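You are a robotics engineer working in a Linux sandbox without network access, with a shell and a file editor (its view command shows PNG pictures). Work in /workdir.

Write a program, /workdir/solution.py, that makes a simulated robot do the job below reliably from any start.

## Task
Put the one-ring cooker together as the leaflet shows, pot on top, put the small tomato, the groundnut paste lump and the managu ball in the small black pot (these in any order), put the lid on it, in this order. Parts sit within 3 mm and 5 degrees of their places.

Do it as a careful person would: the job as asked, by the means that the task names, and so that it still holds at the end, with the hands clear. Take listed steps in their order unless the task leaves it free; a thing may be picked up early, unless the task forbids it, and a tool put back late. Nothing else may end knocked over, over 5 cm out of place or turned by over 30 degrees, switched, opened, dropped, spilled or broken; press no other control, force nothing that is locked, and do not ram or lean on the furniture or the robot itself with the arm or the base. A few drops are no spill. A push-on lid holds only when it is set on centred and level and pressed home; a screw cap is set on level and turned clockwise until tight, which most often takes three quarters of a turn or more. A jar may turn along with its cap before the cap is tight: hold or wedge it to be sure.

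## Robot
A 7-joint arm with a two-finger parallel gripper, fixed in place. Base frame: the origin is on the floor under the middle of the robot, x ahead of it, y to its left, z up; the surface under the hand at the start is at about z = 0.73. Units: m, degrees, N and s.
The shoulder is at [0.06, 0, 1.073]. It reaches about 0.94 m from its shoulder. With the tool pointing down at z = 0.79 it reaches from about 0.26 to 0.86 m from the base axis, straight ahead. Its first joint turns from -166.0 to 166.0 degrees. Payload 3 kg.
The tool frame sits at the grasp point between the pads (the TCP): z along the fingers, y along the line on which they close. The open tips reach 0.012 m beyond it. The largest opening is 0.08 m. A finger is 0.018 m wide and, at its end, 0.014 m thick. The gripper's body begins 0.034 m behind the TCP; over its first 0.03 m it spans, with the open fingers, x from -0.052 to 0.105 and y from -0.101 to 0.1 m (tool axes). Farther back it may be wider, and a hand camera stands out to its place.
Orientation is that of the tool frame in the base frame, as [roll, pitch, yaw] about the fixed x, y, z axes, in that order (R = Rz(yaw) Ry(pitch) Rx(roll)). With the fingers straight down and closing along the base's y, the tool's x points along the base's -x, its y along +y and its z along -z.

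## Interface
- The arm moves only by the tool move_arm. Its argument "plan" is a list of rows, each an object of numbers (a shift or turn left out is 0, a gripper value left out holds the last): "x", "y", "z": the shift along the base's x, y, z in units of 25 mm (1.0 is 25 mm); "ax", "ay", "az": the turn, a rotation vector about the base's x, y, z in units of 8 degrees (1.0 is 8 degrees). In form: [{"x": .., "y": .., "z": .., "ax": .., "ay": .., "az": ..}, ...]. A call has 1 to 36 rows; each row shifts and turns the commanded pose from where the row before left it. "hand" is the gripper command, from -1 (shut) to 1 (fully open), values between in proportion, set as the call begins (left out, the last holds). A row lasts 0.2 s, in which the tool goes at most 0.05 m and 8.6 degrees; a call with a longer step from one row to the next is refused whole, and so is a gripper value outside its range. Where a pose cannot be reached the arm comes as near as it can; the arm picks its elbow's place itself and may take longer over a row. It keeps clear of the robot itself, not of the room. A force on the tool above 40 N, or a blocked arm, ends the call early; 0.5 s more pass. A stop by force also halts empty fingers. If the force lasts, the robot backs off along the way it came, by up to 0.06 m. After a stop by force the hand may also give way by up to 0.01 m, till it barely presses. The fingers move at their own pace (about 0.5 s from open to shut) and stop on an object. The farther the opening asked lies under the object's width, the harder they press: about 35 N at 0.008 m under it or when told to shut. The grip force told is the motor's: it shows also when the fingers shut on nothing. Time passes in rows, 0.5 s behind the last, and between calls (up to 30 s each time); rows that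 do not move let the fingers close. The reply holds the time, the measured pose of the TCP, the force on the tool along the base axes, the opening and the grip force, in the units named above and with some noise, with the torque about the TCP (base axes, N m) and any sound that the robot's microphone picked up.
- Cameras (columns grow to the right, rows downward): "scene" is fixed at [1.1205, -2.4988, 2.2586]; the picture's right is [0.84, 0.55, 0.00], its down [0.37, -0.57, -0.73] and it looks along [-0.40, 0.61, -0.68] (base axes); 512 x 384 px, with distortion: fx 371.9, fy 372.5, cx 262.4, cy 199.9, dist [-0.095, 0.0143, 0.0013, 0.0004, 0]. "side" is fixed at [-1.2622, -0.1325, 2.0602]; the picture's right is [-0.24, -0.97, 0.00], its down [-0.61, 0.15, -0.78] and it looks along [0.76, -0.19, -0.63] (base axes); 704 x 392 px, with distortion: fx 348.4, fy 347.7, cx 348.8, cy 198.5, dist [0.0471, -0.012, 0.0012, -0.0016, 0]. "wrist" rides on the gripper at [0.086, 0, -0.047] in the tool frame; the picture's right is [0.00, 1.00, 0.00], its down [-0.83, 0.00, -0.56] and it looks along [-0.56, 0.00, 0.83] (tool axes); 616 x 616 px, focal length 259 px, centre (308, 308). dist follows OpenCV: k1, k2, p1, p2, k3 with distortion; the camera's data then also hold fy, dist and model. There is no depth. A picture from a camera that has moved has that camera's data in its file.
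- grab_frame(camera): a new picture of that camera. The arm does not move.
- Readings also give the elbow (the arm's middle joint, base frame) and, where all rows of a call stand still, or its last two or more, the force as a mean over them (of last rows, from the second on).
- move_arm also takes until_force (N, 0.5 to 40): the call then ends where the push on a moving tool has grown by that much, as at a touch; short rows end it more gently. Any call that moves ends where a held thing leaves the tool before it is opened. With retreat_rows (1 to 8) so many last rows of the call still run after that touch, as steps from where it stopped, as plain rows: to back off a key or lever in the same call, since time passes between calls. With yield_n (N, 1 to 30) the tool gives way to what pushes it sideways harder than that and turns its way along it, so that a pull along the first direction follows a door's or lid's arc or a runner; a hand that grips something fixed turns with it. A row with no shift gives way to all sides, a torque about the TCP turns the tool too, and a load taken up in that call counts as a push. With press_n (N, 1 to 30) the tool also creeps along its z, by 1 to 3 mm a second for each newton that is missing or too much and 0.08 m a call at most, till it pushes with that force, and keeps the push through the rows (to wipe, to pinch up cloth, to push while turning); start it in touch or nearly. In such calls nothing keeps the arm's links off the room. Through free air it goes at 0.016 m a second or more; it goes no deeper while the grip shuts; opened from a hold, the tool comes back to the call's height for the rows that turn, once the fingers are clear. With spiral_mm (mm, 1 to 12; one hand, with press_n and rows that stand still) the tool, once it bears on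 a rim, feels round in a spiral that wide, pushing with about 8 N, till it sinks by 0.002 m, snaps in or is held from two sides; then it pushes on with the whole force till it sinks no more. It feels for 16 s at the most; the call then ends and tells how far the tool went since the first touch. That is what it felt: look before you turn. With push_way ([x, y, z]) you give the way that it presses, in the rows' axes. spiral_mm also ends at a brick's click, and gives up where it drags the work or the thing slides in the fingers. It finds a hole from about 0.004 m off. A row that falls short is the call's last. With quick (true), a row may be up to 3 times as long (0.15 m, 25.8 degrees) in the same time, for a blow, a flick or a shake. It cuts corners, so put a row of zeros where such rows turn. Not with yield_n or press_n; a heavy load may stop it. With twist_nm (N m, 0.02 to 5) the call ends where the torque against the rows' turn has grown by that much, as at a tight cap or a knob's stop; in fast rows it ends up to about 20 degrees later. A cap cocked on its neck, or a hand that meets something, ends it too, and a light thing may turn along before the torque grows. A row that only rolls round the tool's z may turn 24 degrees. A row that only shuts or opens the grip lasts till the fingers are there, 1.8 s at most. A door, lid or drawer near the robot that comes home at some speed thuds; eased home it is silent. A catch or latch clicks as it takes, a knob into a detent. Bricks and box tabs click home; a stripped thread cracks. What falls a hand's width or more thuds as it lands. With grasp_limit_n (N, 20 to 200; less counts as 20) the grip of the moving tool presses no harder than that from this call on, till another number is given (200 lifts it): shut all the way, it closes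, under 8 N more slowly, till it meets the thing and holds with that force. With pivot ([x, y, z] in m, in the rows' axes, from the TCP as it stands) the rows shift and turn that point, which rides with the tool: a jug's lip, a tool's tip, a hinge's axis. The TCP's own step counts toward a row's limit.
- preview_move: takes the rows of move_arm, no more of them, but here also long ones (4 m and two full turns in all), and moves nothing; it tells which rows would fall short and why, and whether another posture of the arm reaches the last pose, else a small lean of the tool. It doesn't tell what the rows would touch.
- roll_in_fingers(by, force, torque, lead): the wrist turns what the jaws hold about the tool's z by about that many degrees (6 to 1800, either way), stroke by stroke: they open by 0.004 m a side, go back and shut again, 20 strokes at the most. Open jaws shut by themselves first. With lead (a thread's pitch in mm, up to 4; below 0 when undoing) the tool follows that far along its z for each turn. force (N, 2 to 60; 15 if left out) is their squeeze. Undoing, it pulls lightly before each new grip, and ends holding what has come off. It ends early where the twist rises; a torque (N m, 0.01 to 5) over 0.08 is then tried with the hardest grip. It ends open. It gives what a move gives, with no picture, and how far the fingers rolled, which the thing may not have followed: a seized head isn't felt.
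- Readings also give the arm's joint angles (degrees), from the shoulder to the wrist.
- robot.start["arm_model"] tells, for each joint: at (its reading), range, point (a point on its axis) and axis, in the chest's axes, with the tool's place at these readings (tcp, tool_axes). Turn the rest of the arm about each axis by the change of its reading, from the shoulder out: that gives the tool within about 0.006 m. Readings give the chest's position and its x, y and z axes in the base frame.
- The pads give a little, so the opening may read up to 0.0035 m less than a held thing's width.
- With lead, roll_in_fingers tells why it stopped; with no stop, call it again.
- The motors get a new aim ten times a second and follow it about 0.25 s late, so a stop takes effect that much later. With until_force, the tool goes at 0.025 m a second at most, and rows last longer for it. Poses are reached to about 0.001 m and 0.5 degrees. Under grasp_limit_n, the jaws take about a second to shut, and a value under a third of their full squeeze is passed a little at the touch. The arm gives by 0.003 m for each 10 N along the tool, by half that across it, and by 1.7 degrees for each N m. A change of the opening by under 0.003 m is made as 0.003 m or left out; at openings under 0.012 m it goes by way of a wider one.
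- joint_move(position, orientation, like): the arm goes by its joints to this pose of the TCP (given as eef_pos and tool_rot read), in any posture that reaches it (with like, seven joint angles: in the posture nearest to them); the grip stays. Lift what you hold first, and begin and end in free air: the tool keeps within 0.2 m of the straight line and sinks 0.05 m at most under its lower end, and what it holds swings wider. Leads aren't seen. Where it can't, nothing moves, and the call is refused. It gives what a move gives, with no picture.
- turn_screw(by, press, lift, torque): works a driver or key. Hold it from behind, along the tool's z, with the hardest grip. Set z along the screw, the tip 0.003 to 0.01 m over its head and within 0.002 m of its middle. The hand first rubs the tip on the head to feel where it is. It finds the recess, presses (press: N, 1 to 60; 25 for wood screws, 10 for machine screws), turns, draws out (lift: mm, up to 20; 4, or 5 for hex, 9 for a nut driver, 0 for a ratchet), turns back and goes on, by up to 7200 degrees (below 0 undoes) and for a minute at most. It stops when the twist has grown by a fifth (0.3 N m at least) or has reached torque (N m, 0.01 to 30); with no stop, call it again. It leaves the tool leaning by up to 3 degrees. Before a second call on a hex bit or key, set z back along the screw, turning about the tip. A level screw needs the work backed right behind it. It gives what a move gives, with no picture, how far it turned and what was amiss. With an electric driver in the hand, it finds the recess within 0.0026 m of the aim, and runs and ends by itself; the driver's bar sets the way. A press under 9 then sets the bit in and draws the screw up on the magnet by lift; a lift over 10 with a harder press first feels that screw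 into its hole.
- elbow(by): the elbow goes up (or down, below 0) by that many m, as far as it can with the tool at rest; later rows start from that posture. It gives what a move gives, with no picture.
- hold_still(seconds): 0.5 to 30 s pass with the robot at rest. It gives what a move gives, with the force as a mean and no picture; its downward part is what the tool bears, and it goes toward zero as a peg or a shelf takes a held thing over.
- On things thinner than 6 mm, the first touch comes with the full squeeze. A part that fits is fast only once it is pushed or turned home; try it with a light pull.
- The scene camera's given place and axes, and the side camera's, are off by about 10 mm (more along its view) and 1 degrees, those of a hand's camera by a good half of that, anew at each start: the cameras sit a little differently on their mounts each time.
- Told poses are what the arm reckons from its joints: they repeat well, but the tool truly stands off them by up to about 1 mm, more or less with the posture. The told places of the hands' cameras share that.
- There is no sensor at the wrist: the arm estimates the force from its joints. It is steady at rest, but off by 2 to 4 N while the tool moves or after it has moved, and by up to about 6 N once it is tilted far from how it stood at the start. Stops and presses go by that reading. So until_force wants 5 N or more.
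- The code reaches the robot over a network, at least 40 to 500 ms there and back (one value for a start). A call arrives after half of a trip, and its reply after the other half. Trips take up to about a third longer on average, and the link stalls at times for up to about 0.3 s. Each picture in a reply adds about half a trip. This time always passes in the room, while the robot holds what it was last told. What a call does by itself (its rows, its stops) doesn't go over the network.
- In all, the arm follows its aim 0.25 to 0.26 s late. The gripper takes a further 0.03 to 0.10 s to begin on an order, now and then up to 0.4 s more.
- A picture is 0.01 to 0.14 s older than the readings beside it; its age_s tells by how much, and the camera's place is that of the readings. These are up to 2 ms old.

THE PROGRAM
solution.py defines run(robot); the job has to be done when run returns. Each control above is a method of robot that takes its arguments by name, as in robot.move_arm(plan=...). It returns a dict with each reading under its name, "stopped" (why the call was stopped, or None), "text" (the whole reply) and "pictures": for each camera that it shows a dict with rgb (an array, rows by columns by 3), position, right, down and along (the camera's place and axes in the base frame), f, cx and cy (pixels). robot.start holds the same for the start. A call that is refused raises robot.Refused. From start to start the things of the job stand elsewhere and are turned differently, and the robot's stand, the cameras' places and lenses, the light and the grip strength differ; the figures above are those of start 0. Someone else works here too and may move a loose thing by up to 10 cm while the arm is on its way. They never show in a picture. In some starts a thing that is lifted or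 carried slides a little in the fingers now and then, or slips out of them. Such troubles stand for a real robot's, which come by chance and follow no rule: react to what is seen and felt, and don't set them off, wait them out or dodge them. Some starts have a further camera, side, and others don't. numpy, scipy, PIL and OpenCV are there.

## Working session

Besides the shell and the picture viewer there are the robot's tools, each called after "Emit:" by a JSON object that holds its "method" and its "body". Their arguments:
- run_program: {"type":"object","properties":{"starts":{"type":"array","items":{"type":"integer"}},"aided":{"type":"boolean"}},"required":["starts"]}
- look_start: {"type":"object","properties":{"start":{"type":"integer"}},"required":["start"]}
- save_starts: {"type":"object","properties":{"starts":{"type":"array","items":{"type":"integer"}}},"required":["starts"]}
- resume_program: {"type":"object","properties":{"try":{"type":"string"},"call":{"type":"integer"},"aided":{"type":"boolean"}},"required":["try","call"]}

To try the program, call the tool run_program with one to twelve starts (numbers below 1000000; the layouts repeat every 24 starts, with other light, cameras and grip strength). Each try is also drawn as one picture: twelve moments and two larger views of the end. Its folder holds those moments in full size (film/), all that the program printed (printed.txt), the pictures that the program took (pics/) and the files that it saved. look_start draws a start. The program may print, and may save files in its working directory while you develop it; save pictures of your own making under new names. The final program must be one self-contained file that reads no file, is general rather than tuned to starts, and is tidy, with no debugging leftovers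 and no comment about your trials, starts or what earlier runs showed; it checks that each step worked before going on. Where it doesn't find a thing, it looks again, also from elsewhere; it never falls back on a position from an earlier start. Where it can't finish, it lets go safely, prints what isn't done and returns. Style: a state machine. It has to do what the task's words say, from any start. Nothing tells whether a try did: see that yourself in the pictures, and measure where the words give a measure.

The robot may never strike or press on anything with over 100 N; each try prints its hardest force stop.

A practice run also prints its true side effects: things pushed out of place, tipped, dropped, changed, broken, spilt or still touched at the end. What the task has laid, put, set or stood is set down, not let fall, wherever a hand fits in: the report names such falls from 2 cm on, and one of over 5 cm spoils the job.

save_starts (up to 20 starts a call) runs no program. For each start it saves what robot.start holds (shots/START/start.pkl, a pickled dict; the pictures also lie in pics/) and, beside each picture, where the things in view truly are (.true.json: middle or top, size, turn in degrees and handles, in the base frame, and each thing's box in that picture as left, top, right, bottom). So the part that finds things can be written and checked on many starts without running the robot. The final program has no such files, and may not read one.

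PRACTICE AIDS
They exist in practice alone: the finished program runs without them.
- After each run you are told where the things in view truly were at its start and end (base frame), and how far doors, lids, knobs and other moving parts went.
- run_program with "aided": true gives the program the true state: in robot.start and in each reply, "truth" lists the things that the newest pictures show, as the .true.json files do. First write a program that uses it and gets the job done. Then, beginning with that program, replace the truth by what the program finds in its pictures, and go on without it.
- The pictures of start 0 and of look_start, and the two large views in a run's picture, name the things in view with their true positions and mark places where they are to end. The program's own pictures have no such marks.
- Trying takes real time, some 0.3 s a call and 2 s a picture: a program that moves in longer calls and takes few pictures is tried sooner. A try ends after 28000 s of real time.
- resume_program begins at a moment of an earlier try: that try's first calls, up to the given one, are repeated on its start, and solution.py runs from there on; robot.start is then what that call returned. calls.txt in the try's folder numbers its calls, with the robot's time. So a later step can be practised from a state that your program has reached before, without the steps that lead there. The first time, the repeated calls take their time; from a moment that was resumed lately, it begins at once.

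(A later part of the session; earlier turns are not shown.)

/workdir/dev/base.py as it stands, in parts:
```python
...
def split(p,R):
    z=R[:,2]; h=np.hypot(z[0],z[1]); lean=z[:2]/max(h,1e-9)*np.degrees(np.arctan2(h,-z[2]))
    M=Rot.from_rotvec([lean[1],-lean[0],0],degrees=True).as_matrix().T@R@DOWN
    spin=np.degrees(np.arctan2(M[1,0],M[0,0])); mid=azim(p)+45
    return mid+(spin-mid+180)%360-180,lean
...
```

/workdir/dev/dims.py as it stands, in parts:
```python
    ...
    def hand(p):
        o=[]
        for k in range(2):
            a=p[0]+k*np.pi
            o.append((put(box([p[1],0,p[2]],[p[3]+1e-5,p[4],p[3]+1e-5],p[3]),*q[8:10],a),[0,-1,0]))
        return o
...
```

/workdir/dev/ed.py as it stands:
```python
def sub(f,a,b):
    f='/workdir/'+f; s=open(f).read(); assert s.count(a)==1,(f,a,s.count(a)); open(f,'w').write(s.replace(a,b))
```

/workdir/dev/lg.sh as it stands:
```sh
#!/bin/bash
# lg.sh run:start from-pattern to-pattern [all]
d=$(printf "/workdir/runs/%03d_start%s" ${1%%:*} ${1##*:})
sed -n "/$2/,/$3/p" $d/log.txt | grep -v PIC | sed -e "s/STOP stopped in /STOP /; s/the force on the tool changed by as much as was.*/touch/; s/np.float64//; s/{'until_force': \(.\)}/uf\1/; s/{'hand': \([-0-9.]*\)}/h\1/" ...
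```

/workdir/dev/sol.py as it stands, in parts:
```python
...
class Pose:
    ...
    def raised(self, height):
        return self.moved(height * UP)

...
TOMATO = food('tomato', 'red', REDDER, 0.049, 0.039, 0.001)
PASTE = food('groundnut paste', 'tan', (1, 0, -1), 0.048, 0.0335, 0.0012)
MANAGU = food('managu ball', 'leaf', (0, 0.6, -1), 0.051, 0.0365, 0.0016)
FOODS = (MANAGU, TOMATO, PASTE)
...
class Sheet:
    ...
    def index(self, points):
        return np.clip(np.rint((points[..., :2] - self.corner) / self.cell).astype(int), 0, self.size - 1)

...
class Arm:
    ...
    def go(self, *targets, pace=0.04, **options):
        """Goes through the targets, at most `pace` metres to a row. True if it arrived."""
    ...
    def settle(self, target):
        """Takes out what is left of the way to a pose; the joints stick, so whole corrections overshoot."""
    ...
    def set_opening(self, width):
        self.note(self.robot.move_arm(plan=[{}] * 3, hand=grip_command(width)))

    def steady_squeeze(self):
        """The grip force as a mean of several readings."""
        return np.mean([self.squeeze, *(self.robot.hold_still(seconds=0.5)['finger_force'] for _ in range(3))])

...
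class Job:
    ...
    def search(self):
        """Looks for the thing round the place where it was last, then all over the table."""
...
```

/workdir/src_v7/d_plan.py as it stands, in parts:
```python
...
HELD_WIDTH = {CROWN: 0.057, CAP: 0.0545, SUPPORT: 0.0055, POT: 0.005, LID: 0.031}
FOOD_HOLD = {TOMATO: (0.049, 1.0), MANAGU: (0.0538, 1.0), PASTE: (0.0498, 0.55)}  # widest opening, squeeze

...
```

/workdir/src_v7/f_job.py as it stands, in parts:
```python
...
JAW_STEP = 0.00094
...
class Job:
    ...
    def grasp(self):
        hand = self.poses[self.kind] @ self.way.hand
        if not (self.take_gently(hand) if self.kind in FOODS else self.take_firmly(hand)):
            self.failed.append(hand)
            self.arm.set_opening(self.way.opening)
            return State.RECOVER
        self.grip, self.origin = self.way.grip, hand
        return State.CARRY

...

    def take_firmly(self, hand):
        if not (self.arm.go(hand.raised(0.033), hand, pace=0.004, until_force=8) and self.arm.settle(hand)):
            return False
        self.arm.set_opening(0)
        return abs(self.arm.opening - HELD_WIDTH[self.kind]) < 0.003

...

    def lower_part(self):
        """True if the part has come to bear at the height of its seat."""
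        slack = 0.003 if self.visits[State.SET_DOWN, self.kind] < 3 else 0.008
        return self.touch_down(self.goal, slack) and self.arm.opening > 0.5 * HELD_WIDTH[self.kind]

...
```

Emit:
{"method": "run_program", "body": {"starts": [122,123,129,121], "aided": true}}

```text
start 122: the program ran to its end; ended at 838 s after 535 calls; force stops 0; side effects: none; picture: runs/063_start122/film.png
truly, at the start (base frame, m): burner crown middle [0.784, 0.22, 0.74], turned 37.0 degrees; little burner cap middle [0.877, 0.307, 0.737], turned -13.0 degrees; square pan support middle [0.61, 0.265, 0.753], turned 0.0 degrees; small black pot middle [0.589, -0.257, 0.769], turned -176.0 degrees; small tomato middle [0.556, 0.122, 0.757], turned 25.0 degrees; pot top [0.589, -0.257, 0.734], turned -176.0 degrees; groundnut paste lump middle [0.571, -0.037, 0.755], turned -85.0 degrees; managu ball middle [0.563, 0.043, 0.758], turned -85.0 degrees; steel pot lid middle [0.805, -0.252, 0.75], turned -90.0 degrees; prep board middle [0.563, 0.042, 0.734], turned -85.0 degrees
truly, at the end (base frame, m): burner crown middle [0.784, 0.22, 0.74], turned 37.0 degrees; little burner cap middle [0.877, 0.307, 0.737], turned -13.0 degrees; square pan support middle [0.61, 0.265, 0.753], turned 0.0 degrees; small black pot middle [0.589, -0.257, 0.769], turned -176.0 degrees; small tomato middle [0.554, 0.134, 0.757], turned 31.0 degrees; pot top [0.589, -0.257, 0.734], turned -176.0 degrees; groundnut paste lump middle [0.569, -0.037, 0.755], turned -83.0 degrees; managu ball middle [0.562, 0.042, 0.758], turned -85.0 degrees; steel pot lid middle [0.805, -0.252, 0.75], turned -90.0 degrees; prep board middle [0.563, 0.042, 0.734], turned -85.0 degrees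; one-ring cooker middle [0.748, -0.02, 0.769], turned -90.0 degrees; leaflet middle [0.993, -0.012, 0.863], turned -89.0 degrees; crank grip middle [0.655, 0.39, 0.758], turned -90.0 degrees
man 53.3:0.8 L1.2 OK 53.3:0.8
tom 48.5:0.6 47.8W:1.4 L1.1 OK 47.8:1.2
gro 49.9:0.4 49.0:0.5 47.5:0.7 L1.0 OK 47.5:1.2
man 47.5:4.6 L4.6 OK 47.5:4.5
tom 47.8:0.7 L0.1 46.8W:0.6 46.3W:1.2 L1.6 OK 46.3:1.3
gro 49.2:0.4 46.8:0.9 L0.9 45.6:1.4 L1.7 OK 45.6:1.9
man 52.1:1.1 L1.2 OK 52.1:1.2
tom 47.3:0.5 46.6W:1.0 L1.6 OK 46.6:1.4
gro 46.8:0.9 L1.2 OK 46.8:0.8
man 51.4:1.2 L1.4 OK 51.4:1.2
tom 47.5:0.4 46.8:1.2 L0.8 46.3W:1.7 L1.4 OK 46.3:1.6
gro 49.4:0.4 48.5:0.6 47.3:0.7 L1.3 OK 47.3:1.0
man 51.6:1.2 L1.4 OK 51.6:1.3
tom 48.0:0.9 L0.8 47.5W:1.6 L1.4 OK 47.5:1.2
gro 50.4:0.6 49.7:0.6 48.7:0.7 L0.3 48.0:0.6 47.3:1.2 L0.9 46.8:1.2 L1.3 OK 46.8:1.4

start 123: the program ran to its end; ended at 681 s after 383 calls; force stops 0; side effects: none; picture: runs/063_start123/film.png
truly, at the start (base frame, m): burner crown middle [0.825, 0.255, 0.74], turned 168.0 degrees; little burner cap middle [0.728, 0.209, 0.737], turned -28.0 degrees; square pan support middle [0.539, 0.245, 0.753], turned 12.0 degrees; small black pot middle [0.536, -0.255, 0.769], turned -173.0 degrees; small tomato middle [0.56, -0.091, 0.757], turned -73.0 degrees; pot top [0.536, -0.255, 0.734], turned -173.0 degrees; groundnut paste lump middle [0.4, -0.082, 0.755], turned 177.0 degrees; managu ball middle [0.481, -0.086, 0.758], turned 177.0 degrees; steel pot lid middle [0.771, -0.287, 0.75], turned -91.0 degrees; prep board middle [0.48, -0.087, 0.734], turned 177.0 degrees; one-ring cooker middle [0.748, -0.02, 0.769], turned -90.0 degrees
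truly, at the end (base frame, m): burner crown middle [0.825, 0.255, 0.74], turned 168.0 degrees; little burner cap middle [0.728, 0.209, 0.737], turned -28.0 degrees; square pan support middle [0.539, 0.245, 0.753], turned 12.0 degrees; small black pot middle [0.536, -0.255, 0.769], turned -173.0 degrees; small tomato middle [0.56, -0.091, 0.757], turned -73.0 degrees; groundnut paste lump middle [0.399, -0.082, 0.755], turned 175.0 degrees; managu ball middle [0.485, -0.083, 0.758], turned 177.0 degrees; steel pot lid middle [0.771, -0.287, 0.75], turned -91.0 degrees; prep board middle [0.48, -0.087, 0.734], turned 177.0 degrees; one-ring cooker middle [0.748, -0.02, 0.769], turned -90.0 degrees
man 51.2:0.5 50.6W:1.5 L1.1 OK 50.4:1.5
gro 46.5:0.3 45.2:0.7 L0.3 43.4:1.4 L1.7 OK 43.4:1.4
man 51.7:0.8 L1.0 OK 51.7:1.0
gro 46.8:0.3 45.9:0.4 45.1:0.6 44.5:1.1 L1.1 OK 44.5:1.1
man 49.1:3.9 L4.2 OK 49.1:4.1
gro 46.3:0.4 43.9:1.2 L1.1 OK 43.9:1.1
man 52.3:0.9 L1.1 OK 52.3:1.0
gro 46.3:0.4 45.5:0.8 L0.6 44.9:0.9 L0.9 OK 44.7:1.1
man 51.0:0.4 50.4W:1.9 L1.4 OK 50.4:1.4
gro 48.5:0.5 47.7:0.6 46.9:0.7 L0.8 45.5:1.6 L1.4 OK 45.4:1.2

start 129: the program ran to its end; ended at 1027 s after 604 calls; force stops 0; side effects: none; picture: runs/063_start129/film.png
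truly, at the start (base frame, m): burner crown middle [0.893, 0.273, 0.74], turned -89.0 degrees; little burner cap middle [0.787, 0.199, 0.737], turned -87.0 degrees; square pan support middle [0.54, 0.197, 0.753], turned -87.0 degrees; small black pot middle [0.526, -0.267, 0.769], turned -15.0 degrees; small tomato middle [0.548, 0.051, 0.757], turned 17.0 degrees; pot top [0.526, -0.267, 0.734], turned -15.0 degrees; groundnut paste lump middle [0.539, -0.109, 0.755], turned -93.0 degrees; managu ball middle [0.544, -0.028, 0.758], turned -93.0 degrees; steel pot lid middle [0.79, -0.258, 0.75], turned -82.0 degrees; upper burr middle [0.565, 0.415, 0.74], turned -90.0 degrees; crank grip middle [0.655, 0.39, 0.758], turned -90.0 degrees; lower burr middle [0.565, 0.505, 0.737], turned -90.0 degrees; prep board middle [0.544, -0.029, 0.734], turned -93.0 degrees
truly, at the end (base frame, m): burner crown middle [0.893, 0.273, 0.74], turned -89.0 degrees; little burner cap middle [0.787, 0.199, 0.737], turned -87.0 degrees; square pan support middle [0.54, 0.197, 0.753], turned -87.0 degrees; small black pot middle [0.526, -0.267, 0.769], turned -15.0 degrees; small tomato middle [0.548, 0.049, 0.757], turned 17.0 degrees; groundnut paste lump middle [0.537, -0.108, 0.755], turned -90.0 degrees; managu ball middle [0.54, -0.025, 0.758], turned -89.0 degrees; steel pot lid middle [0.79, -0.258, 0.75], turned -82.0 degrees; prep board middle [0.544, -0.029, 0.734], turned -93.0 degrees; one-ring cooker middle [0.748, -0.02, 0.769], turned -90.0 degrees; leaflet middle [0.986, -0.02, 0.863], turned -90.0 degrees
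man 53.2:1.0 L1.2 OK 53.2:1.0
tom 47.5:0.5 46.7W:1.4 L1.7 OK 46.7:1.4
gro 46.7:0.3 44.8:0.9 L0.4 44.1:0.8 L0.8 43.3:1.1 L1.0 OK 43.3:1.3
man 52.4:0.5 51.7W:1.6 L1.5 OK 51.7:1.3
tom 47.9:0.5 47.1W:0.9 L0.7 46.4W:1.5 L1.3 OK 46.4:1.2
gro 46.4:0.4 45.6:0.4 44.8:0.4 44.1:1.1 L0.8 43.3:1.0 L0.9 OK 43.3:1.3
man 51.3:1.0 L1.1 OK 51.3:1.1
tom 47.5:0.8 L0.9 46.7W:1.6 L1.4 OK 46.7:1.3
gro 46.0:0.4 45.2:0.5 44.1:0.6 38.4:2.3 L1.1 OK 41.0:1.6
man 52.8:0.4 52.4W!1:2.0 L1.7 OK 52.4:1.7
tom 47.5:0.8 L0.7 46.7W:1.5 L1.7 OK 46.7:1.6
gro 43.3:0.8 L0.4 42.6:1.1 L0.9 41.4:1.0 L1.1 OK 41.4:1.0
man 51.7:0.6 50.9W:1.3 L1.3 OK 50.9:1.4
tom 48.3:0.3 47.5:1.5 L1.4 OK 47.5:1.6
gro 42.6:0.8 L0.9 OK 42.6:0.8

start 121: the program ran to its end; ended at 1010 s after 631 calls; force stops 0; side effects: mg paste broken; picture: runs/063_start121/film.png
truly, at the start (base frame, m): burner crown middle [0.719, -0.408, 0.74], turned 33.0 degrees; little burner cap middle [0.66, -0.331, 0.737], turned -33.0 degrees; square pan support middle [0.555, -0.189, 0.753], turned 32.0 degrees; small black pot middle [0.164, -0.497, 0.769], turned -82.0 degrees; small tomato middle [0.354, -0.218, 0.757], turned 54.0 degrees; pot top [0.164, -0.497, 0.734], turned -82.0 degrees; groundnut paste lump middle [0.443, -0.351, 0.755], turned -56.0 degrees; managu ball middle [0.398, -0.284, 0.758], turned -56.0 degrees; steel pot lid middle [0.417, -0.687, 0.75], turned -124.0 degrees; prep board middle [0.399, -0.284, 0.734], turned -56.0 degrees; one-ring cooker middle [0.55, -0.508, 0.769], turned -135.0 degrees
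truly, at the end (base frame, m): burner crown middle [0.719, -0.408, 0.74], turned 33.0 degrees; little burner cap middle [0.66, -0.331, 0.737], turned -33.0 degrees; square pan support middle [0.555, -0.189, 0.753], turned 32.0 degrees; small black pot middle [0.164, -0.497, 0.769], turned -82.0 degrees; small tomato middle [0.351, -0.212, 0.756], turned 56.0 degrees; pot top [0.164, -0.497, 0.734], turned -82.0 degrees; groundnut paste lump middle [0.443, -0.352, 0.755], turned -51.0 degrees; managu ball middle [0.399, -0.281, 0.758], turned -56.0 degrees; steel pot lid middle [0.417, -0.687, 0.75], turned -124.0 degrees; prep board middle [0.399, -0.285, 0.734], turned -56.0 degrees; one-ring cooker middle [0.55, -0.508, 0.769], turned -135.0 degrees; crank grip middle [0.774, -0.152, 0.758], turned -135.0 degrees; upper burr middle [0.728, -0.071, 0.74], turned -135.0 degrees; spindle cap middle [0.822, -0.211, 0.74], turned -135.0 degrees; leaflet middle [0.718, -0.676, 0.863], turned -135.0 degrees
man 52.0:0.3 50.4:3.3 L3.2 OK 50.4:2.8
tom 46.9:0.8 L0.7 46.2W:0.8 L0.9 OK 46.2:1.2
gro 46.4:0.3 45.4:0.6 43.7:1.2 L1.0 OK 43.7:1.2
man 51.7:0.4 50.5W!5:0.1 51.9back:0.0 50.1:3.3 L3.4 OK 50.1:3.6
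tom 47.3:0.6 46.8W:1.1 L1.1 OK 46.8:0.9
gro 45.9:0.7 L0.1 43.5:1.3 L1.1 OK 43.3:0.9
man 49.6:3.3 L3.5 OK 49.6:3.5
tom 47.9:0.6 46.4W!8:3.6 48.4back:0.0 43.9:4.5 L0.9 45.4W!11:4.2 46.0back:3.4 L3.3 OK 46.0:3.5
gro 44.2:0.3 43.7:1.1 L0.9 37.4:6.7 L0.7 39.1:6.2 L0.7 38.2:1.5 L1.6 OK 39.6:1.8
man 52.8:1.1 L1.0 OK 52.8:1.0
tom 47.9:0.3 47.3:0.8 L0.7 46.9W:1.4 L1.4 OK 46.9:1.6
gro 43.0:0.3 40.4:1.6 L1.0 OK 40.2:1.2
man 50.5:0.6 49.8W:1.6 L1.8 OK 49.8:1.5
tom 47.3:0.6 46.6W:1.0 L1.0 OK 46.6:1.3
gro 42.8:0.5 42.0:0.3 41.3:0.5 34.7:3.0 L0.9 36.7:5.2 L1.4 OK 38.7:1.4
```

```bash
cd /workdir/dev; cat > e1.py <<'E'
from ed import sub
import re
s=open('/workdir/src/f_job.py').read()
a=s.index('    def take_firmly'); b=s.index('    def lower_part')
s=s[:a]+'''    def straddle(self, hand):
        """Lowers the open fingers to either side of a thing. True if they got there."""
        return self.arm.go(hand.raised(0.033), hand, pace=0.004, until_force=8) and self.arm.settle(hand)

    def take_firmly(self):
        self.arm.set_opening(0)
        return abs(self.arm.opening - HELD_WIDTH[self.kind]) < 0.003

    def take_gently(self, hand):
        """Narrows the jaws on a food by their smallest step, each time from a wider opening, until they lift it.

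        Jaws that are held up on their way press too hard. So once they touch a firm food,
        they are set above it and slid down over it.
        """
        arm, above = self.arm, hand.raised(0.015)
        widest, needed, firm = FOOD_HOLD[self.kind]
        arm.set_opening(widest)
        width, squeeze = arm.opening, 0
        for _ in range(14):
            sliding = firm and squeeze > 0.4
            arm.set_opening(width + 6 * JAW_STEP)
            if sliding:
                arm.go(above, pace=0.01)
            arm.set_opening(width - JAW_STEP)
            width = max(arm.opening, width - 2 * JAW_STEP)
            if sliding and arm.settle(above):
                arm.go(hand, pace=0.001, until_force=8)
            if arm.tool.p[2] > hand.p[2] + 0.004:
                return False
            squeeze = arm.steady_squeeze()
            if squeeze > 0.7 * needed:
                arm.go(hand.raised(0.008), pace=0.002)
                if arm.steady_squeeze() > needed:
                    return True
                arm.go(hand, pace=0.002, until_force=8)
        return False

'''+s[b:]
s=s.replace("if not (self.take_gently(hand) if self.kind in FOODS else self.take_firmly(hand)):","if not (self.straddle(hand) and (self.take_gently(hand) if self.kind in FOODS else self.take_firmly())):")
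open('/workdir/src/f_job.py','w').write(s)
sub('src/d_plan.py',"FOOD_HOLD = {TOMATO: (0.049, 1.0), MANAGU: (0.0538, 1.0), PASTE: (0.0498, 0.55)}  # widest opening, squeeze",
"# For each food: an opening that clears it, the squeeze that holds it, and whether it is firm.\nFOOD_HOLD = {TOMATO: (0.0504, 0.9, True), MANAGU: (0.0554, 1.0, True), PASTE: (0.051, 0.8, False)}")
E
python3 e1.py; ./lg.sh 57:129 "== choose pan" "== choose pot" | head -50; ./lg.sh 57:130 "== choose burner crown" "== choose burner cap" | head -60
```

```text
== choose pan support -> APPROACH cpu0.0
   plan ([20.695, 0.563, 0.771, 2.545, -0.0, -0.0], 0.0, None) cpu0.1
  #70 160.3s n12 h-0.35 [0.5876, 0.1994, 0.8708] s-18 p0.1 r-0.2 w0.0266 g0.0 F[-0.3, -0.5, 1.8]    
   locate cooker False
   track pan support True [0.54, 0.1968, 0.73] y2.6 t0.0 0.94/883 c0.94 err[-0.0, -0.2, -0.0] dy-0.4 tt0
  #72 163.2s n6 h-0.35 [0.5865, 0.1998, 0.8109] s-18 p0.1 r-0.3 w0.0266 g0.1 F[-1.3, -0.2, 2.3]    
   locate cooker False
   track pan support True [0.5399, 0.197, 0.73] y2.6 t0.0 0.96/758 c0.98 err[-0.1, 0.0, -0.0] dy-0.4 tt0
== approach pan support -> GRASP cpu1.1
  #74 167.4s n13 uf8 [0.5867, 0.1994, 0.7705] s-18 p0.2 r0.2 w0.0266 g0.1 F[-0.5, 1.1, 3.8]    
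  #75 168.9s n3 h-1.0 [0.5868, 0.1995, 0.7704] s-18 p-0.2 r0.2 w0.0061 g45.0 F[-0.7, 0.1, 2.6]    
== grasp pan support -> CARRY cpu0.0
  #76 171.1s n7  [0.5864, 0.1994, 0.7906] s-18 p-0.2 r0.2 w0.0061 g44.5 F[-0.4, 1.8, -1.8]    
  #77 172.7s n22  [0.5868, 0.1995, 0.8679] s-18 p-0.0 r0.2 w0.0 g30.5 F[0.0, -0.1, 0.4] STOP row 4: the held thing left the tool; the commanded pose is    
== carry pan support -> RECOVER cpu0.1
  #78 174.7s n6  [0.5866, 0.1994, 0.908] s-18 p-0.0 r0.2 w0.0 g30.5 F[-0.1, 0.5, 0.2]    
   locate cooker False
   held False [0.5401, 0.1965, 0.8672] y2.7 t0.3 slid [0. 0. 0.] 0.19/505 c0.06 err[-3.9, -2.4, 137.1] dy-1.3 tt0
== recover pan support -> LOSS cpu0.4
  #80 177.7s n3 h1.0 [0.5866, 0.1994, 0.908] s-18 p-0.0 r0.2 w0.0802 g0.0 F[-0.3, 0.8, 0.3]    
== loss pan support -> SEARCH cpu0.0
  #81 180.4s n9  [0.4421, 0.1847, 0.986] s-18 p-0.1 r0.2 w0.0802 g0.1 F[0.8, -0.5, 0.2]    
  #83 184.8s n15  [0.5276, 0.0974, 0.9859] s70 p0.2 r-0.3 w0.0802 g0.0 F[-1.1, 1.1, 2.0]    
  #85 189.2s n15  [0.6321, 0.159, 0.9863] s142 p-0.2 r-0.3 w0.0802 g0.1 F[-1.6, -0.3, 1.7]    
   locate pan support True [0.5449, 0.1993, 0.73] y4.3 t0.0 0.97/1300 c0.93 err[0.9, 0.3, -0.0] dy0.3 tt0
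== search pan support -> APPROACH cpu2.1
   plan ([20.906, 0.568, 0.771, 4.299, -0.0, 0.0], 0.0, None) cpu0.1
  #87 197.4s n25 h-0.35 [0.5917, 0.2024, 0.8704] s-16 p-0.1 r0.2 w0.0258 g0.2 F[0.3, -0.6, 1.9]    
   locate cooker False
   track pan support True [0.544, 0.1989, 0.73] y4.4 t0.0 0.95/884 c0.91 err[-0.0, -0.1, -0.0] dy0.4 tt0
  #89 200.2s n6 h-0.35 [0.59, 0.2032, 0.8117] s-17 p-0.1 r0.2 w0.0258 g0.0 F[0.0, 0.3, 2.1]    
   locate cooker False
   track pan support True [0.544, 0.1991, 0.73] y4.3 t0.0 0.95/758 c0.96 err[0.0, 0.1, -0.0] dy0.3 tt0
== approach pan support -> GRASP cpu1.2
  #91 204.5s n13 uf8 [0.591, 0.2033, 0.7705] s-17 p-0.2 r-0.3 w0.0258 g0.0 F[0.4, -0.2, 3.1]    
  #92 205.9s n3  [0.5909, 0.2026, 0.7707] s-16 p0.3 r-0.1 w0.0258 g0.1 F[0.0, 0.5, 3.1]    
  #93 207.0s n3 h-1.0 [0.5913, 0.203, 0.7704] s-16 p0.2 r0.0 w0.0163 g0.9 F[-0.5, 0.9, 2.5] STOP row 1: the force on the tool passed its limit at 40 N (the    
  #94 208.5s n3 h-0.35 [0.5914, 0.2033, 0.7717] s-16 p0.2 r0.0 w0.0258 g0.1 F[-0.3, 0.4, 1.8]    
== grasp pan support -> RECOVER cpu0.0
  #95 210.5s n6  [0.5917, 0.203, 0.8113] s-16 p0.2 r0.0 w0.0258 g0.1 F[-0.3, 1.1, -0.1]    
== recover pan support -> APPROACH cpu0.0
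   plan ([24.057, 0.48, 0.771, 4.346, -0.0, -0.0], 0.0, None) cpu0.1
  #96 212.9s n7 h-0.35 [0.4986, 0.1962, 0.8711] s-20 p-0.1 r-0.1 w0.0258 g0.2 F[1.1, 0.1, 0.2]    
   locate cooker False
   track pan support True [0.5449, 0.1992, 0.73] y4.6 t0.0 0.98/659 c0.97 err[-0.1, -0.8, -0.0] dy-0.4 tt0
  #98 215.8s n6 h-0.35 [0.4996, 0.1956, 0.8111] s-19 p0.0 r-0.1 w0.0258 g0.0 F[0.1, 0.1, 2.0]    
   track pan support True [0.5447, 0.1993, 0.73] y4.6 t0.0 0.93/511 c0.97 err[-0.3, -0.7, -0.0] dy-0.4 tt0
== approach pan support -> GRASP cpu1.0
  #100 219.8s n13 uf8 [0.4997, 0.1959, 0.7707] s-20 p-0.0 r-0.1 w0.0258 g0.1 F[0.2, 0.3, 2.8]    
  #101 221.4s n3 h-1.0 [0.4996, 0.1959, 0.7707] s-20 p-0.1 r-0.0 w0.0061 g44.6 F[-0.6, 0.3, 2.8]    
== choose burner crown -> APPROACH cpu0.0
   plan ([-34.777, 0.75, 0.749, -110.0, 0.0, -0.0], 0.7, None) cpu0.6
  #20 53.8s n9 h0.85 [0.6769, -0.4273, 0.8495] s-75 p0.1 r0.1 w0.0742 g0.0 F[-0.7, -1.2, -0.5]   el-47 
  #21 55.6s n0 {'by': 0.2} [0.6764, -0.428, 0.8497] s-75 p0.1 r0.1 w0.0742 g0.0 F[0.2, -0.8, -2.6]   el-13 
   track burner crown True [0.6759, -0.4268, 0.73] y-0.0 t0.0 1.00/130 c0.77 err[-0.1, 0.2, 0.5] dy6.0 tt0
  #23 58.4s n7 h0.85 [0.6759, -0.4261, 0.7887] s-75 p0.1 r0.1 w0.0742 g0.0 F[-2.1, -0.7, -0.9]    
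   locate cooker False
   track burner crown True [0.6767, -0.4264, 0.73] y-0.0 t0.0 0.95/111 c0.68 err[0.7, 0.6, 0.5] dy6.0 tt0
== approach burner crown -> GRASP cpu1.2
  #25 62.5s n13 uf8 [0.6776, -0.4259, 0.7483] s-75 p0.1 r0.1 w0.0742 g0.0 F[-3.6, -0.7, -0.2]    
  #26 63.9s n3  [0.6775, -0.426, 0.7497] s-75 p0.1 r0.1 w0.0742 g0.0 F[-3.5, -0.5, -1.1]    
  #27 65.3s n3  [0.6774, -0.4259, 0.7486] s-75 p-0.3 r0.0 w0.0742 g0.0 F[-4.6, -0.1, -0.4]    
  #28 66.9s n3 h-1.0 [0.6775, -0.4259, 0.7485] s-75 p-0.3 r0.0 w0.0569 g29.5 F[-4.6, 0.0, -0.4]    
== grasp burner crown -> CARRY cpu0.0
  #29 69.1s n7  [0.6769, -0.4258, 0.7682] s-75 p-0.3 r-0.1 w0.0554 g29.7 F[-0.3, -1.0, -1.7]    
  #30 73.4s n17  [0.5168, -0.5441, 0.8612] s-30 p-0.3 r0.2 w0.0554 g29.6 F[1.1, -0.3, -1.7]    
== carry burner crown -> LINE_UP cpu0.1
   held True [0.5164, -0.5447, 0.8421] y29.8 t0.3 slid [0. 0. 0.] 0.35/114 c0.37 err[0.4, 0.4, 10.6] dy4.8 tt0
   measure cooker [0.5163, -0.545, 0.73] y-45.0 t0.0 0.91/317 c0.57 err[-0.1, -0.6, 0.0] dy0.0 tt0
== line_up burner crown -> SET_DOWN cpu0.3
  #32 76.8s n10 {'until_force': 12} [0.5168, -0.5447, 0.8227] s-30 p-0.0 r-0.0 w0.0554 g29.8 F[0.8, 0.1, -0.6]    
  #33 78.5s n23 uf5 [0.5169, -0.5448, 0.8213] s-30 p-0.1 r-0.0 w0.0554 g30.0 F[0.3, -0.8, -0.4] STOP row 4: touch
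== set_down burner crown -> RECOVER cpu0.0
  #34 80.4s n6  [0.517, -0.5458, 0.8617] s-30 p0.3 r0.1 w0.0554 g30.1 F[0.9, -0.8, -1.2]    
   held True [0.5164, -0.5464, 0.8427] y30.2 t0.3 slid [0. 0. 0.] 0.39/114 c0.37 err[-0.6, -0.4, 10.2] dy5.2 tt0
  #36 83.8s n9  [0.5002, -0.4456, 1.0135] s-34 p0.1 r-0.0 w0.0554 g29.6 F[-1.3, 0.1, -0.9]    
  #38 88.0s n14  [0.417, -0.5361, 1.013] s51 p-0.3 r-0.0 w0.0554 g30.1 F[-1.0, -1.1, -0.5]    
   locate cooker False
   track cooker True [0.516, -0.5454, 0.73] y-45.0 t0.0 0.69/561 c0.62 err[-0.4, -1.0, 0.0] dy0.0 tt0
== recover burner crown -> CARRY cpu1.8
  #40 91.7s n7  [0.417, -0.5356, 1.0328] s51 p-0.3 r-0.0 w0.0554 g29.8 F[0.4, -2.3, -1.2]    
  #41 93.9s n13  [0.4685, -0.5428, 0.9424] s24 p-0.1 r-0.2 w0.0 g23.8 F[0.5, -0.9, -1.1] STOP row 7: the held thing left the tool; the commanded pose is  STOP heard:
== carry burner crown -> RECOVER cpu0.1
  #42 95.9s n6  [0.4684, -0.5427, 0.9825] s24 p-0.2 r-0.2 w0.0 g23.4 F[-1.3, -0.5, -1.3]    
   held False [0.468, -0.5431, 0.9632] y81.0 t0.3 slid [0. 0. 0.] 0.53/36 c0.05 err[7.0, 1.9, 173.7] dy1.0 tt5
== recover burner crown -> LOSS cpu0.2
  #44 98.2s n3 h1.0 [0.4683, -0.5428, 0.9824] s24 p-0.2 r-0.2 w0.0799 g0.0 F[-1.5, -0.6, -1.3]    
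== loss burner crown -> SEARCH cpu0.0
  #45 100.6s n7  [0.3767, -0.5032, 0.9861] s34 p-0.0 r-0.2 w0.0799 g0.0 F[-1.3, -0.9, -0.9]    
  #47 104.8s n14  [0.483, -0.4441, 0.9855] s-52 p-0.0 r0.4 w0.0799 g0.0 F[-0.3, -2.4, -1.1]    
  #49 111.2s n25  [0.4066, -0.6213, 0.9857] s113 p0.1 r-0.3 w0.0799 g0.2 F[1.9, -0.1, 1.1]    
   locate burner crown True [0.4602, -0.5465, 0.788] y0.0 t0.0 0.89/300 c0.84 err[-0.8, -1.5, -1.5] dy-5.0 tt5
== search burner crown -> APPROACH cpu1.5
   plan ([-53.658, 0.678, 0.812, 10.0, 22.0, -3.0], 1.4, None) cpu0.7
  #51 116.8s n13 h0.85 [0.4624, -0.5452, 0.9124] s64 p21.9 r-2.6 w0.0738 g0.0 F[-0.5, -0.5, 1.5]    
   track burner crown True [0.4593, -0.5463, 0.788] y-0.0 t0.0 0.90/140 c0.82 err[-1.7, -1.3, -1.5] dy-5.0 tt5
  #53 119.7s n7 h0.85 [0.4617, -0.5462, 0.852] s64 p21.8 r-3.3 w0.0738 g0.0 F[-0.6, -2.0, 0.9]    
   track burner crown True [0.4592, -0.546, 0.788] y-0.0 t0.0 0.81/135 c0.86 err[-1.8, -1.0, -1.5] dy-5.0 tt5
== approach burner crown -> GRASP cpu1.3
  #55 123.7s n13 uf8 [0.4619, -0.5452, 0.8116] s64 p22.0 r-2.7 w0.0738 g0.1 F[0.1, -0.9, 0.5]    
  #56 125.3s n3 h-1.0 [0.4619, -0.5451, 0.8117] s64 p22.0 r-2.7 w0.0569 g30.2 F[0.0, -0.8, 0.6]    
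== grasp burner crown -> CARRY cpu0.0
  #57 127.5s n7  [0.4617, -0.5449, 0.8313] s64 p22.0 r-2.7 w0.0569 g29.4 F[-0.7, -0.9, -1.4]    
  #58 132.1s n19  [0.5166, -0.5429, 0.8667] s164 p21.9 r-3.1 w0.0569 g30.0 F[-1.2, 0.7, -0.1]    
== carry burner crown -> LINE_UP cpu0.1
   held True [0.5164, -0.5455, 0.8426] y108.8 t0.2 slid [-0.3 -0.  -0.2] 0.70/135 c0.54 err[0.4, -2.4, -1.9] dy-1.2 tt5
   measure cooker [0.5161, -0.5462, 0.73] y-45.0 t0.0 0.97/343 c0.57 err[-0.3, -1.7, 0.0] dy-0.0 tt0
  #60 134.2s n3  [0.5162, -0.5433, 0.8655] s161 p21.9 r-3.1 w0.0569 g29.3 F[-0.1, 0.7, -1.1]    
   held True [0.5158, -0.5452, 0.8414] y105.3 t0.2 slid [-0.6 -0.2 -0.2] 0.68/135 c0.56 err[0.9, -2.2, -2.1] dy-0.7 tt5
   measure cooker [0.516, -0.5459, 0.73] y-45.0 t0.0 0.97/344 c0.57 err[-0.4, -1.4, 0.0] dy-0.0 tt0
```

```bash
cd /workdir/dev; cat > t_held.py <<'E'
import sys,glob,re
for run in sys.argv[1:]:
  for d in sorted(glob.glob(f'/workdir/runs/{run}_*')):
    n=0; kind=''
    for l in open(d+'/log.txt'):
        m=re.match(r'  #(\d+)',l)
        if m: n=m[1]
        if l.startswith('== choose'): kind=l.split('->')[0][10:]
        m=re.search(r'held True .* slid \[(.*?)\] ([\d.]+)/.*err\[(.*?)\] .*tt(\d+)',l)
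        if m:
            e=[float(x) for x in m[3].split(',')]; s=[float(x) for x in m[1].split()]
            if max(map(abs,e))>3.2 or max(map(abs,s))>3: print(d[-12:],n,kind,l.split('slid')[1].strip())
E
python3 t_held.py 027 057; ./lg.sh 57:130 "== line_up burner crown" "== choose pan" | grep -n "40 N"; grep -n "40 N" ../runs/057_start130/log.txt | cut -c1-200
```

```text
027_start108 91 pot  [-3.9  0.8  0.1] 0.88/185 c0.97 err[-0.1, 0.2, -0.7] dy0.2 tt0
027_start108 93 pot  [-3.8  1.2  0. ] 0.92/186 c0.96 err[-0.4, -0.2, -0.2] dy0.2 tt0
027_start111 223 groundnut paste  [ 1.2 -0.1 -1.6] 0.79/47 c0.68 err[-0.2, -3.3, 1.2] dy-7.0 tt10
027_start111 226 groundnut paste  [ 1.2 -0.2 -1.6] 0.82/39 c0.54 err[0.1, -3.7, 1.6] dy-7.0 tt11
027_start112 107 pot  [-4.5 -0.  -0. ] 0.93/144 c0.89 err[0.4, -0.6, -0.4] dy-0.7 tt0
027_start112 109 pot  [-4.8  0.1 -0. ] 0.93/143 c0.93 err[0.8, -0.6, -0.4] dy-0.5 tt0
027_start112 146 managu ball  [ 1.1 -0.1  3.3] 0.93/30 c0.85 err[1.3, -1.8, -3.1] dy6.3 tt1
027_start113 92 pot  [-4.7 -1.  -1. ] 0.87/159 c0.97 err[0.7, -0.3, -0.0] dy-0.2 tt1
027_start113 94 pot  [-4.8 -1.3 -1.1] 0.88/162 c0.96 err[1.0, -0.2, 0.2] dy-0.4 tt0
027_start113 169 managu ball  [-0.9  0.3  3. ] 0.90/29 c0.80 err[0.2, 0.6, -3.6] dy4.8 tt15
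027_start114 95 pot  [-5.7  0.4  0.5] 0.96/186 c0.89 err[-0.6, 0.2, 0.9] dy-0.1 tt1
027_start114 97 pot  [-5.7  0.3  0.5] 0.96/188 c0.89 err[-0.5, 0.8, 0.5] dy0.2 tt1
027_start114 326 groundnut paste  [-3.7 -0.1  3.3] 0.81/53 c0.91 err[2.7, -0.9, -2.1] dy-7.1 tt16
027_start114 329 groundnut paste  [-3.7 -0.2  3.4] 0.92/52 c0.90 err[1.5, -0.5, -2.5] dy-7.2 tt16
027_start115 129 pot  [-3.5  0.3 -1. ] 0.92/176 c0.98 err[-0.4, -1.4, 0.6] dy-0.2 tt0
027_start115 131 pot  [-3.6  0.4 -1. ] 0.94/176 c0.98 err[0.5, -0.9, 0.2] dy0.1 tt0
027_start116 69 burner cap  [0.1 0.1 0.4] 0.75/44 c0.84 err[-1.5, -1.3, -5.3] dy-3.0 tt179
027_start116 108 pot  [-5.6  0.  -0.6] 0.98/139 c0.95 err[-1.3, -0.7, 0.6] dy-0.3 tt0
027_start116 110 pot  [-5.9 -0.4 -0.7] 0.97/139 c0.94 err[-0.5, -0.4, 0.8] dy0.4 tt1
027_start117 148 pot  [-4.  -0.2 -0.6] 0.88/180 c0.97 err[-0.6, 0.5, 0.2] dy0.2 tt0
027_start117 150 pot  [-4.4  0.4 -0.6] 0.95/182 c0.96 err[-0.4, 0.2, 0.2] dy-0.4 tt0
027_start118 111 pot  [-4.2 -0.8 -0.7] 0.90/166 c0.98 err[-0.7, -0.2, 0.7] dy0.4 tt1
027_start118 113 pot  [-4.2 -0.9 -0.7] 0.90/167 c0.98 err[-0.6, 0.0, 0.2] dy0.1 tt0
027_start118 132 pot  [-4.   0.  -0.9] 0.90/166 c0.95 err[-0.3, 0.5, 0.2] dy-0.6 tt0
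027_start118 134 pot  [-4.1  0.3 -1. ] 0.91/166 c0.96 err[-0.4, 0.6, 0.6] dy-0.7 tt0
027_start118 229 tomato  [-0.4 -0.1  4.4] 0.79/29 c0.83 err[3.6, 0.9, -1.1] dy1.3 tt8
027_start119 95 pot  [-4.5  0.3 -0.3] 0.95/148 c0.94 err[-0.2, -1.0, -0.1] dy-0.3 tt1
027_start119 97 pot  [-4.8  0.7 -0.4] 0.99/149 c0.93 err[0.2, -0.5, 0.0] dy0.4 tt0
027_start119 135 managu ball  [ 1.  -0.1  5.4] 0.96/28 c0.84 err[1.3, -0.9, -4.1] dy-4.2 tt0
/027_start98 95 pot  [-3.4  0.6 -1.1] 0.93/157 c0.96 err[0.5, 0.0, -0.6] dy-0.3 tt1
/027_start98 97 pot  [-3.6  1.  -1.1] 0.93/159 c0.96 err[-0.5, -0.3, -0.2] dy0.6 tt0
057_start120 113 pot  [-4.1  0.8 -0.4] 0.92/179 c0.96 err[1.0, 0.6, -0.1] dy0.3 tt0
057_start120 115 pot  [-4.2  1.  -0.4] 0.94/178 c0.94 err[0.3, 0.2, -0.1] dy-0.2 tt0
057_start121 115 pot  [ 4.5 -1.5  0.1] 0.98/181 c0.84 err[-1.0, 0.0, -0.5] dy0.0 tt1
057_start121 117 pot  [ 4.8 -1.7 -0. ] 0.98/180 c0.83 err[-1.1, -0.7, 0.1] dy-0.1 tt0
057_start122 100 pot  [-3.6 -0.  -0.6] 0.97/149 c0.95 err[1.7, 0.1, 0.1] dy-0.3 tt0
057_start122 102 pot  [-3.8  0.2 -0.7] 0.96/148 c0.96 err[1.3, 0.4, 0.7] dy0.3 tt0
057_start123 92 pot  [-4.4  0.5 -0.1] 0.96/162 c0.94 err[0.6, -0.3, -0.1] dy-0.4 tt0
057_start123 94 pot  [-4.5  0.6 -0.1] 0.99/163 c0.95 err[0.6, 0.3, -0.2] dy0.0 tt0
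057_start123 254 tomato  [1.6 0.2 3.8] 0.90/29 c0.77 err[1.4, 0.3, 1.4] dy-0.9 tt6
057_start123 376 groundnut paste  [1.5 0.  6. ] 1.00/25 c0.93 err[1.0, -1.1, 1.8] dy3.9 tt60
057_start124 117 pot  [-4.1  0.4 -0.5] 0.89/170 c0.97 err[1.3, -0.5, 0.1] dy-0.3 tt0
057_start124 119 pot  [-4.2  0.5 -0.4] 0.86/170 c0.97 err[1.3, 0.0, 0.0] dy0.1 tt0
057_start124 280 groundnut paste  [0.7 0.1 4.6] 0.93/29 c0.93 err[0.8, -1.6, -0.2] dy-6.1 tt33
057_start125 92 pot  [-4.9  0.9 -0.6] 0.89/179 c0.97 err[-1.2, 0.4, 0.3] dy0.6 tt0
057_start125 94 pot  [-5.1  1.3 -0.5] 0.91/180 c0.97 err[-0.8, 0.5, 0.1] dy0.7 tt0
057_start125 401 groundnut paste  [-2.  -0.2  4.5] 0.82/28 c0.89 err[1.9, -0.2, 3.1] dy-0.2 tt68
057_start126 92 pot  [-4.   0.3 -0.7] 0.98/139 c0.97 err[0.3, -0.4, 0.1] dy-0.0 tt0
057_start126 94 pot  [-4.   0.3 -0.7] 0.97/139 c0.97 err[-0.1, -0.5, 0.0] dy-0.2 tt0
057_start127 74 burner cap  [ 0.4 -0.1  0. ] 1.00/69 c0.93 err[0.6, -0.8, -5.3] dy5.9 tt180
057_start127 138 pot  [-3.7 -0.6 -0.8] 0.94/138 c0.93 err[1.6, 0.4, -0.1] dy-0.3 tt0
057_start127 140 pot  [-3.8 -0.6 -0.8] 0.91/137 c0.92 err[1.6, 0.1, -0.0] dy-0.0 tt0
057_start127 206 managu ball  [1.9 0.1 6.6] 0.64/25 c0.00 err[185.9, -11.2, 158.9] dy3.1 tt98
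057_start127 209 managu ball  [1.7 0.1 6.3] 0.72/23 c0.00 err[158.5, 8.2, 158.5] dy-2.0 tt98
057_start127 263 managu ball  [-0.8 -0.1  4. ] 0.87/30 c0.75 err[2.3, -1.2, -9.7] dy0.8 tt98
057_start129 137 pot  [-4.1  0.8 -0.5] 0.86/185 c0.95 err[0.5, 0.0, 0.0] dy0.0 tt1
057_start129 139 pot  [-4.2  1.  -0.5] 0.89/187 c0.96 err[-0.3, -0.4, 0.5] dy0.3 tt1
057_start129 218 tomato  [1.  0.  0.5] 0.65/48 c0.76 err[-1.5, -0.1, 3.8] dy-4.9 tt2
057_start129 521 groundnut paste  [ 1.  -0.1  3.9] 0.90/30 c0.67 err[1.8, -4.1, -2.0] dy-7.2 tt22
057_start129 524 groundnut paste  [ 1.  -0.   3.9] 0.90/29 c0.66 err[2.8, -3.1, -1.7] dy7.1 tt22
057_start130 31 burner crown  [0. 0. 0.] 0.35/114 c0.37 err[0.4, 0.4, 10.6] dy4.8 tt0
057_start130 35 burner crown  [0. 0. 0.] 0.39/114 c0.37 err[-0.6, -0.4, 10.2] dy5.2 tt0
057_start130 104 pan support  [-0.8 -0.1  9.7] 0.96/536 c0.89 err[-0.3, -0.6, -0.5] dy-0.1 tt0
057_start130 106 pan support  [-0.8 -0.1  9.7] 0.97/535 c0.91 err[-0.4, -1.5, -0.9] dy-0.1 tt0
057_start130 124 pot  [-3.9  0.7 -0.7] 0.96/177 c0.96 err[-0.7, -1.0, 0.8] dy0.6 tt0
057_start130 126 pot  [-4.1  0.9 -0.7] 0.96/179 c0.96 err[-1.1, -0.8, 0.4] dy0.5 tt0
057_start130 200 tomato  [-0.2  0.   5.8] 0.97/36 c0.90 err[-0.7, -1.1, -1.6] dy3.8 tt15
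057_start130 204 tomato  [-0.3  0.1  5.6] 0.69/35 c0.95 err[0.1, -1.0, -2.0] dy4.1 tt15
057_start130 207 tomato  [-0.3  0.1  5.5] 0.69/36 c0.93 err[0.1, -0.6, -1.5] dy4.5 tt15
057_start131 108 pot  [-4.1 -0.1 -0.4] 0.97/172 c0.95 err[-0.5, -0.1, 0.4] dy0.3 tt0
057_start131 110 pot  [-4.2 -0.1 -0.4] 0.96/172 c0.95 err[-1.0, -0.4, -0.4] dy0.3 tt1
057_start131 289 groundnut paste  [ 3.8 -0.  -2.2] 0.77/48 c0.78 err[-0.1, -0.6, 0.5] dy-1.9 tt61
181:  #100 221.0s n3 {'hand': -1.0} [0.6195, -0.2265, 0.7712] s72 p-0.0 r0.0 w0.0058 g30.3 F[0.5, -0.1, 0.0] STOP stopped in row 1: the force on the tool passed its limit at 40 N (the    
```

```bash
cd /workdir/dev; ./lg.sh 57:127 "== choose burner cap" "== choose pan" | cut -c1-150
```

```text
== choose burner cap -> APPROACH cpu0.0
   plan ([23.991, 0.827, 0.749, 60.0, -15.0, -0.0], 3.63, None) cpu0.2
  #46 106.1s n15 h0.8 [0.8134, 0.3361, 0.849] s36 p-14.9 r-0.1 w0.0724 g0.1 F[-0.2, -0.5, -1.0]    
   track burner cap True [0.8158, 0.3372, 0.73] y-0.0 t0.0 0.90/79 c0.98 err[0.8, -0.8, 0.5] dy6.0 tt0
  #48 108.5s n6 h0.8 [0.8142, 0.3366, 0.7897] s36 p-14.9 r-0.1 w0.0724 g0.1 F[-0.1, 0.7, -0.7]    
   track burner cap True [0.8157, 0.3374, 0.73] y0.0 t0.0 1.00/65 c0.97 err[0.7, -0.6, 0.5] dy6.0 tt0
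== approach burner cap -> GRASP cpu0.6
  #50 112.3s n13 uf8 [0.815, 0.336, 0.7486] s36 p-15.1 r0.2 w0.0724 g0.0 F[-0.5, -0.4, -0.6]    
  #51 113.7s n3  [0.814, 0.3361, 0.749] s36 p-15.1 r0.2 w0.0724 g0.0 F[-1.0, 0.3, 0.2]    
  #52 115.2s n3 h-1.0 [0.814, 0.3361, 0.7488] s36 p-15.1 r0.2 w0.0541 g40.8 F[-1.2, 0.4, 0.1]    
== grasp burner cap -> CARRY cpu0.0
  #53 117.3s n7  [0.8145, 0.336, 0.7683] s36 p-15.0 r0.2 w0.0541 g41.1 F[0.4, 1.1, -0.8]    
  #54 120.8s n24  [0.8065, 0.166, 0.8637] s47 p-15.2 r-0.0 w0.0 g32.2 F[-0.1, 0.2, -1.3] STOP row 13: the held thing left the tool; the commanded pose
== carry burner cap -> RECOVER cpu0.1
  #55 122.7s n6  [0.8065, 0.166, 0.9038] s47 p-15.2 r-0.0 w0.0 g31.5 F[-0.7, 1.0, -0.5]    
   held False [0.808, 0.167, 0.8847] y-0.1 t0.1 slid [0. 0. 0.] 0.23/40 c0.06 err[-38.0, -23.0, 155.2] dy5.9 tt180
== recover burner cap -> LOSS cpu0.2
  #57 124.9s n3 h1.0 [0.8065, 0.166, 0.9037] s47 p-15.2 r-0.0 w0.08 g0.0 F[-0.7, 1.0, -0.5]    
== loss burner cap -> SEARCH cpu0.0
  #58 127.3s n8  [0.7538, 0.083, 0.9861] s51 p-0.2 r-0.0 w0.08 g0.1 F[1.3, 0.5, -1.8]    
  #60 131.6s n15  [0.7119, 0.1966, 0.9868] s-34 p0.3 r-0.0 w0.08 g0.2 F[-0.7, 0.0, -1.2]    
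  #62 138.1s n26  [0.8326, 0.1384, 1.004] s122 p14.5 r-0.0 w0.08 g0.1 F[-0.5, 0.7, -0.1]    
   locate burner cap True [0.8464, 0.1893, 0.7245] y-0.0 t0.5 1.00/142 c0.98 err[0.5, -0.6, -5.0] dy6.0 tt180
== search burner cap -> APPROACH cpu1.0
   plan ([13.673, 0.806, 0.744, 160.156, 42.676, -0.437], 2.6, None) cpu0.2
  #64 142.5s n12 h0.8 [0.8429, 0.1912, 0.8661] s146 p42.6 r-0.1 w0.072 g0.0 F[-1.4, 0.8, 0.9]    
  #65 143.8s n3  [0.8418, 0.1898, 0.844] s146 p42.7 r-0.6 w0.072 g0.2 F[-1.9, 1.1, 0.4]    
   track burner cap True [0.8461, 0.1896, 0.7245] y-0.0 t0.5 0.97/91 c0.98 err[0.1, -0.3, -5.0] dy6.0 tt180
  #67 146.2s n6 h0.8 [0.8426, 0.1907, 0.7841] s147 p42.7 r-0.6 w0.072 g0.2 F[-1.1, 1.1, 1.8]    
   locate cooker False
   track burner cap True [0.8461, 0.1895, 0.7245] y-0.0 t0.5 0.83/93 c0.97 err[0.2, -0.5, -5.0] dy6.0 tt180
== approach burner cap -> GRASP cpu0.8
  #69 150.2s n13 uf8 [0.842, 0.1906, 0.7445] s146 p42.6 r-0.1 w0.072 g0.1 F[-0.5, 1.3, 3.0]    
  #70 151.7s n3 h-1.0 [0.842, 0.1906, 0.7445] s146 p42.7 r-0.1 w0.0543 g40.7 F[-0.8, 1.2, 4.1]    
== grasp burner cap -> CARRY cpu0.0
  #71 153.8s n7  [0.8423, 0.1906, 0.7639] s146 p42.7 r-0.1 w0.0543 g40.4 F[-0.5, 0.5, 1.6]    
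  #72 158.2s n18  [0.7463, -0.0208, 0.8762] s162 p42.8 r0.1 w0.0543 g41.0 F[-1.4, 0.9, 0.4]    
  #73 159.6s n0 {'by': 0.2} [0.7459, -0.0209, 0.8762] s162 p42.8 r0.2 w0.0543 g41.4 F[-1.2, 0.5, 0.0]   el-8 
== carry burner cap -> LINE_UP cpu0.1
   locate pan support False
   held True [0.7506, -0.0217, 0.8562] y-0.1 t0.1 slid [ 0.4 -0.1  0. ] 1.00/69 c0.93 err[0.6, -0.8, -5.3] dy5.9 tt180
   measure burner crown [0.7506, -0.0213, 0.792] y-0.1 t0.0 0.00/0 c0.00 
== line_up burner cap -> SET_DOWN cpu0.4
  #75 163.1s n10 {'until_force': 12} [0.7468, -0.0195, 0.8376] s162 p42.8 r0.2 w0.0543 g40.8 F[-1.6, 1.5, 0.6]    
  #76 164.4s n3  [0.7458, -0.0205, 0.8374] s162 p43.0 r-0.4 w0.0543 g41.0 F[-1.5, 0.4, 0.1]    
  #77 168.1s n23 uf5 [0.7459, -0.0208, 0.8278] s162 p43.1 r-0.2 w0.0543 g41.3 F[-1.6, 0.4, 0.8] STOP row 15: touch
  #78 169.6s n3 h0.738 [0.7458, -0.0209, 0.8278] s162 p43.1 r-0.2 w0.0694 g0.0 F[0.2, 0.8, -0.1]    
  #79 172.1s n9  [0.7459, -0.0205, 0.858] s162 p43.1 r-0.2 w0.0694 g0.1 F[-1.1, 0.7, 0.2]    
  #80 173.8s n5  [0.7456, -0.0203, 0.9177] s162 p43.1 r-0.2 w0.0694 g0.0 F[-0.7, 1.2, 0.6]    
== set_down burner cap -> VERIFY cpu0.0
  #81 176.9s n11  [0.7529, -0.023, 0.8995] s165 p-0.0 r-0.2 w0.0694 g0.1 F[0.2, 1.1, -0.1]    
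  #82 178.2s n0 {'by': 0.2} [0.753, -0.0225, 0.8994] s165 p-0.0 r-0.0 w0.0694 g0.1 F[0.4, 0.1, -0.3]   el7 
  #84 182.5s n15  [0.7483, -0.025, 0.8989] s90 p-0.0 r0.1 w0.0694 g0.1 F[-0.3, 0.5, -1.1]    
   measure burner crown [0.7506, -0.0213, 0.792] y-0.1 t0.0 0.00/0 c0.01 err[0.6, -0.3, 0.5] dy-0.1 tt0
   track burner cap True [0.7504, -0.0212, 0.806] y-0.0 t0.0 0.92/90 c0.96 err[0.4, 0.8, -6.5] dy6.0 tt180
   seated burner cap True [-0.2  0.2  0. ] [0.7504, -0.0212, 0.806] y-0.0 t0.0
== verify burner cap -> CHOOSE cpu0.7
== choose pan support -> APPROACH cpu0.0
```

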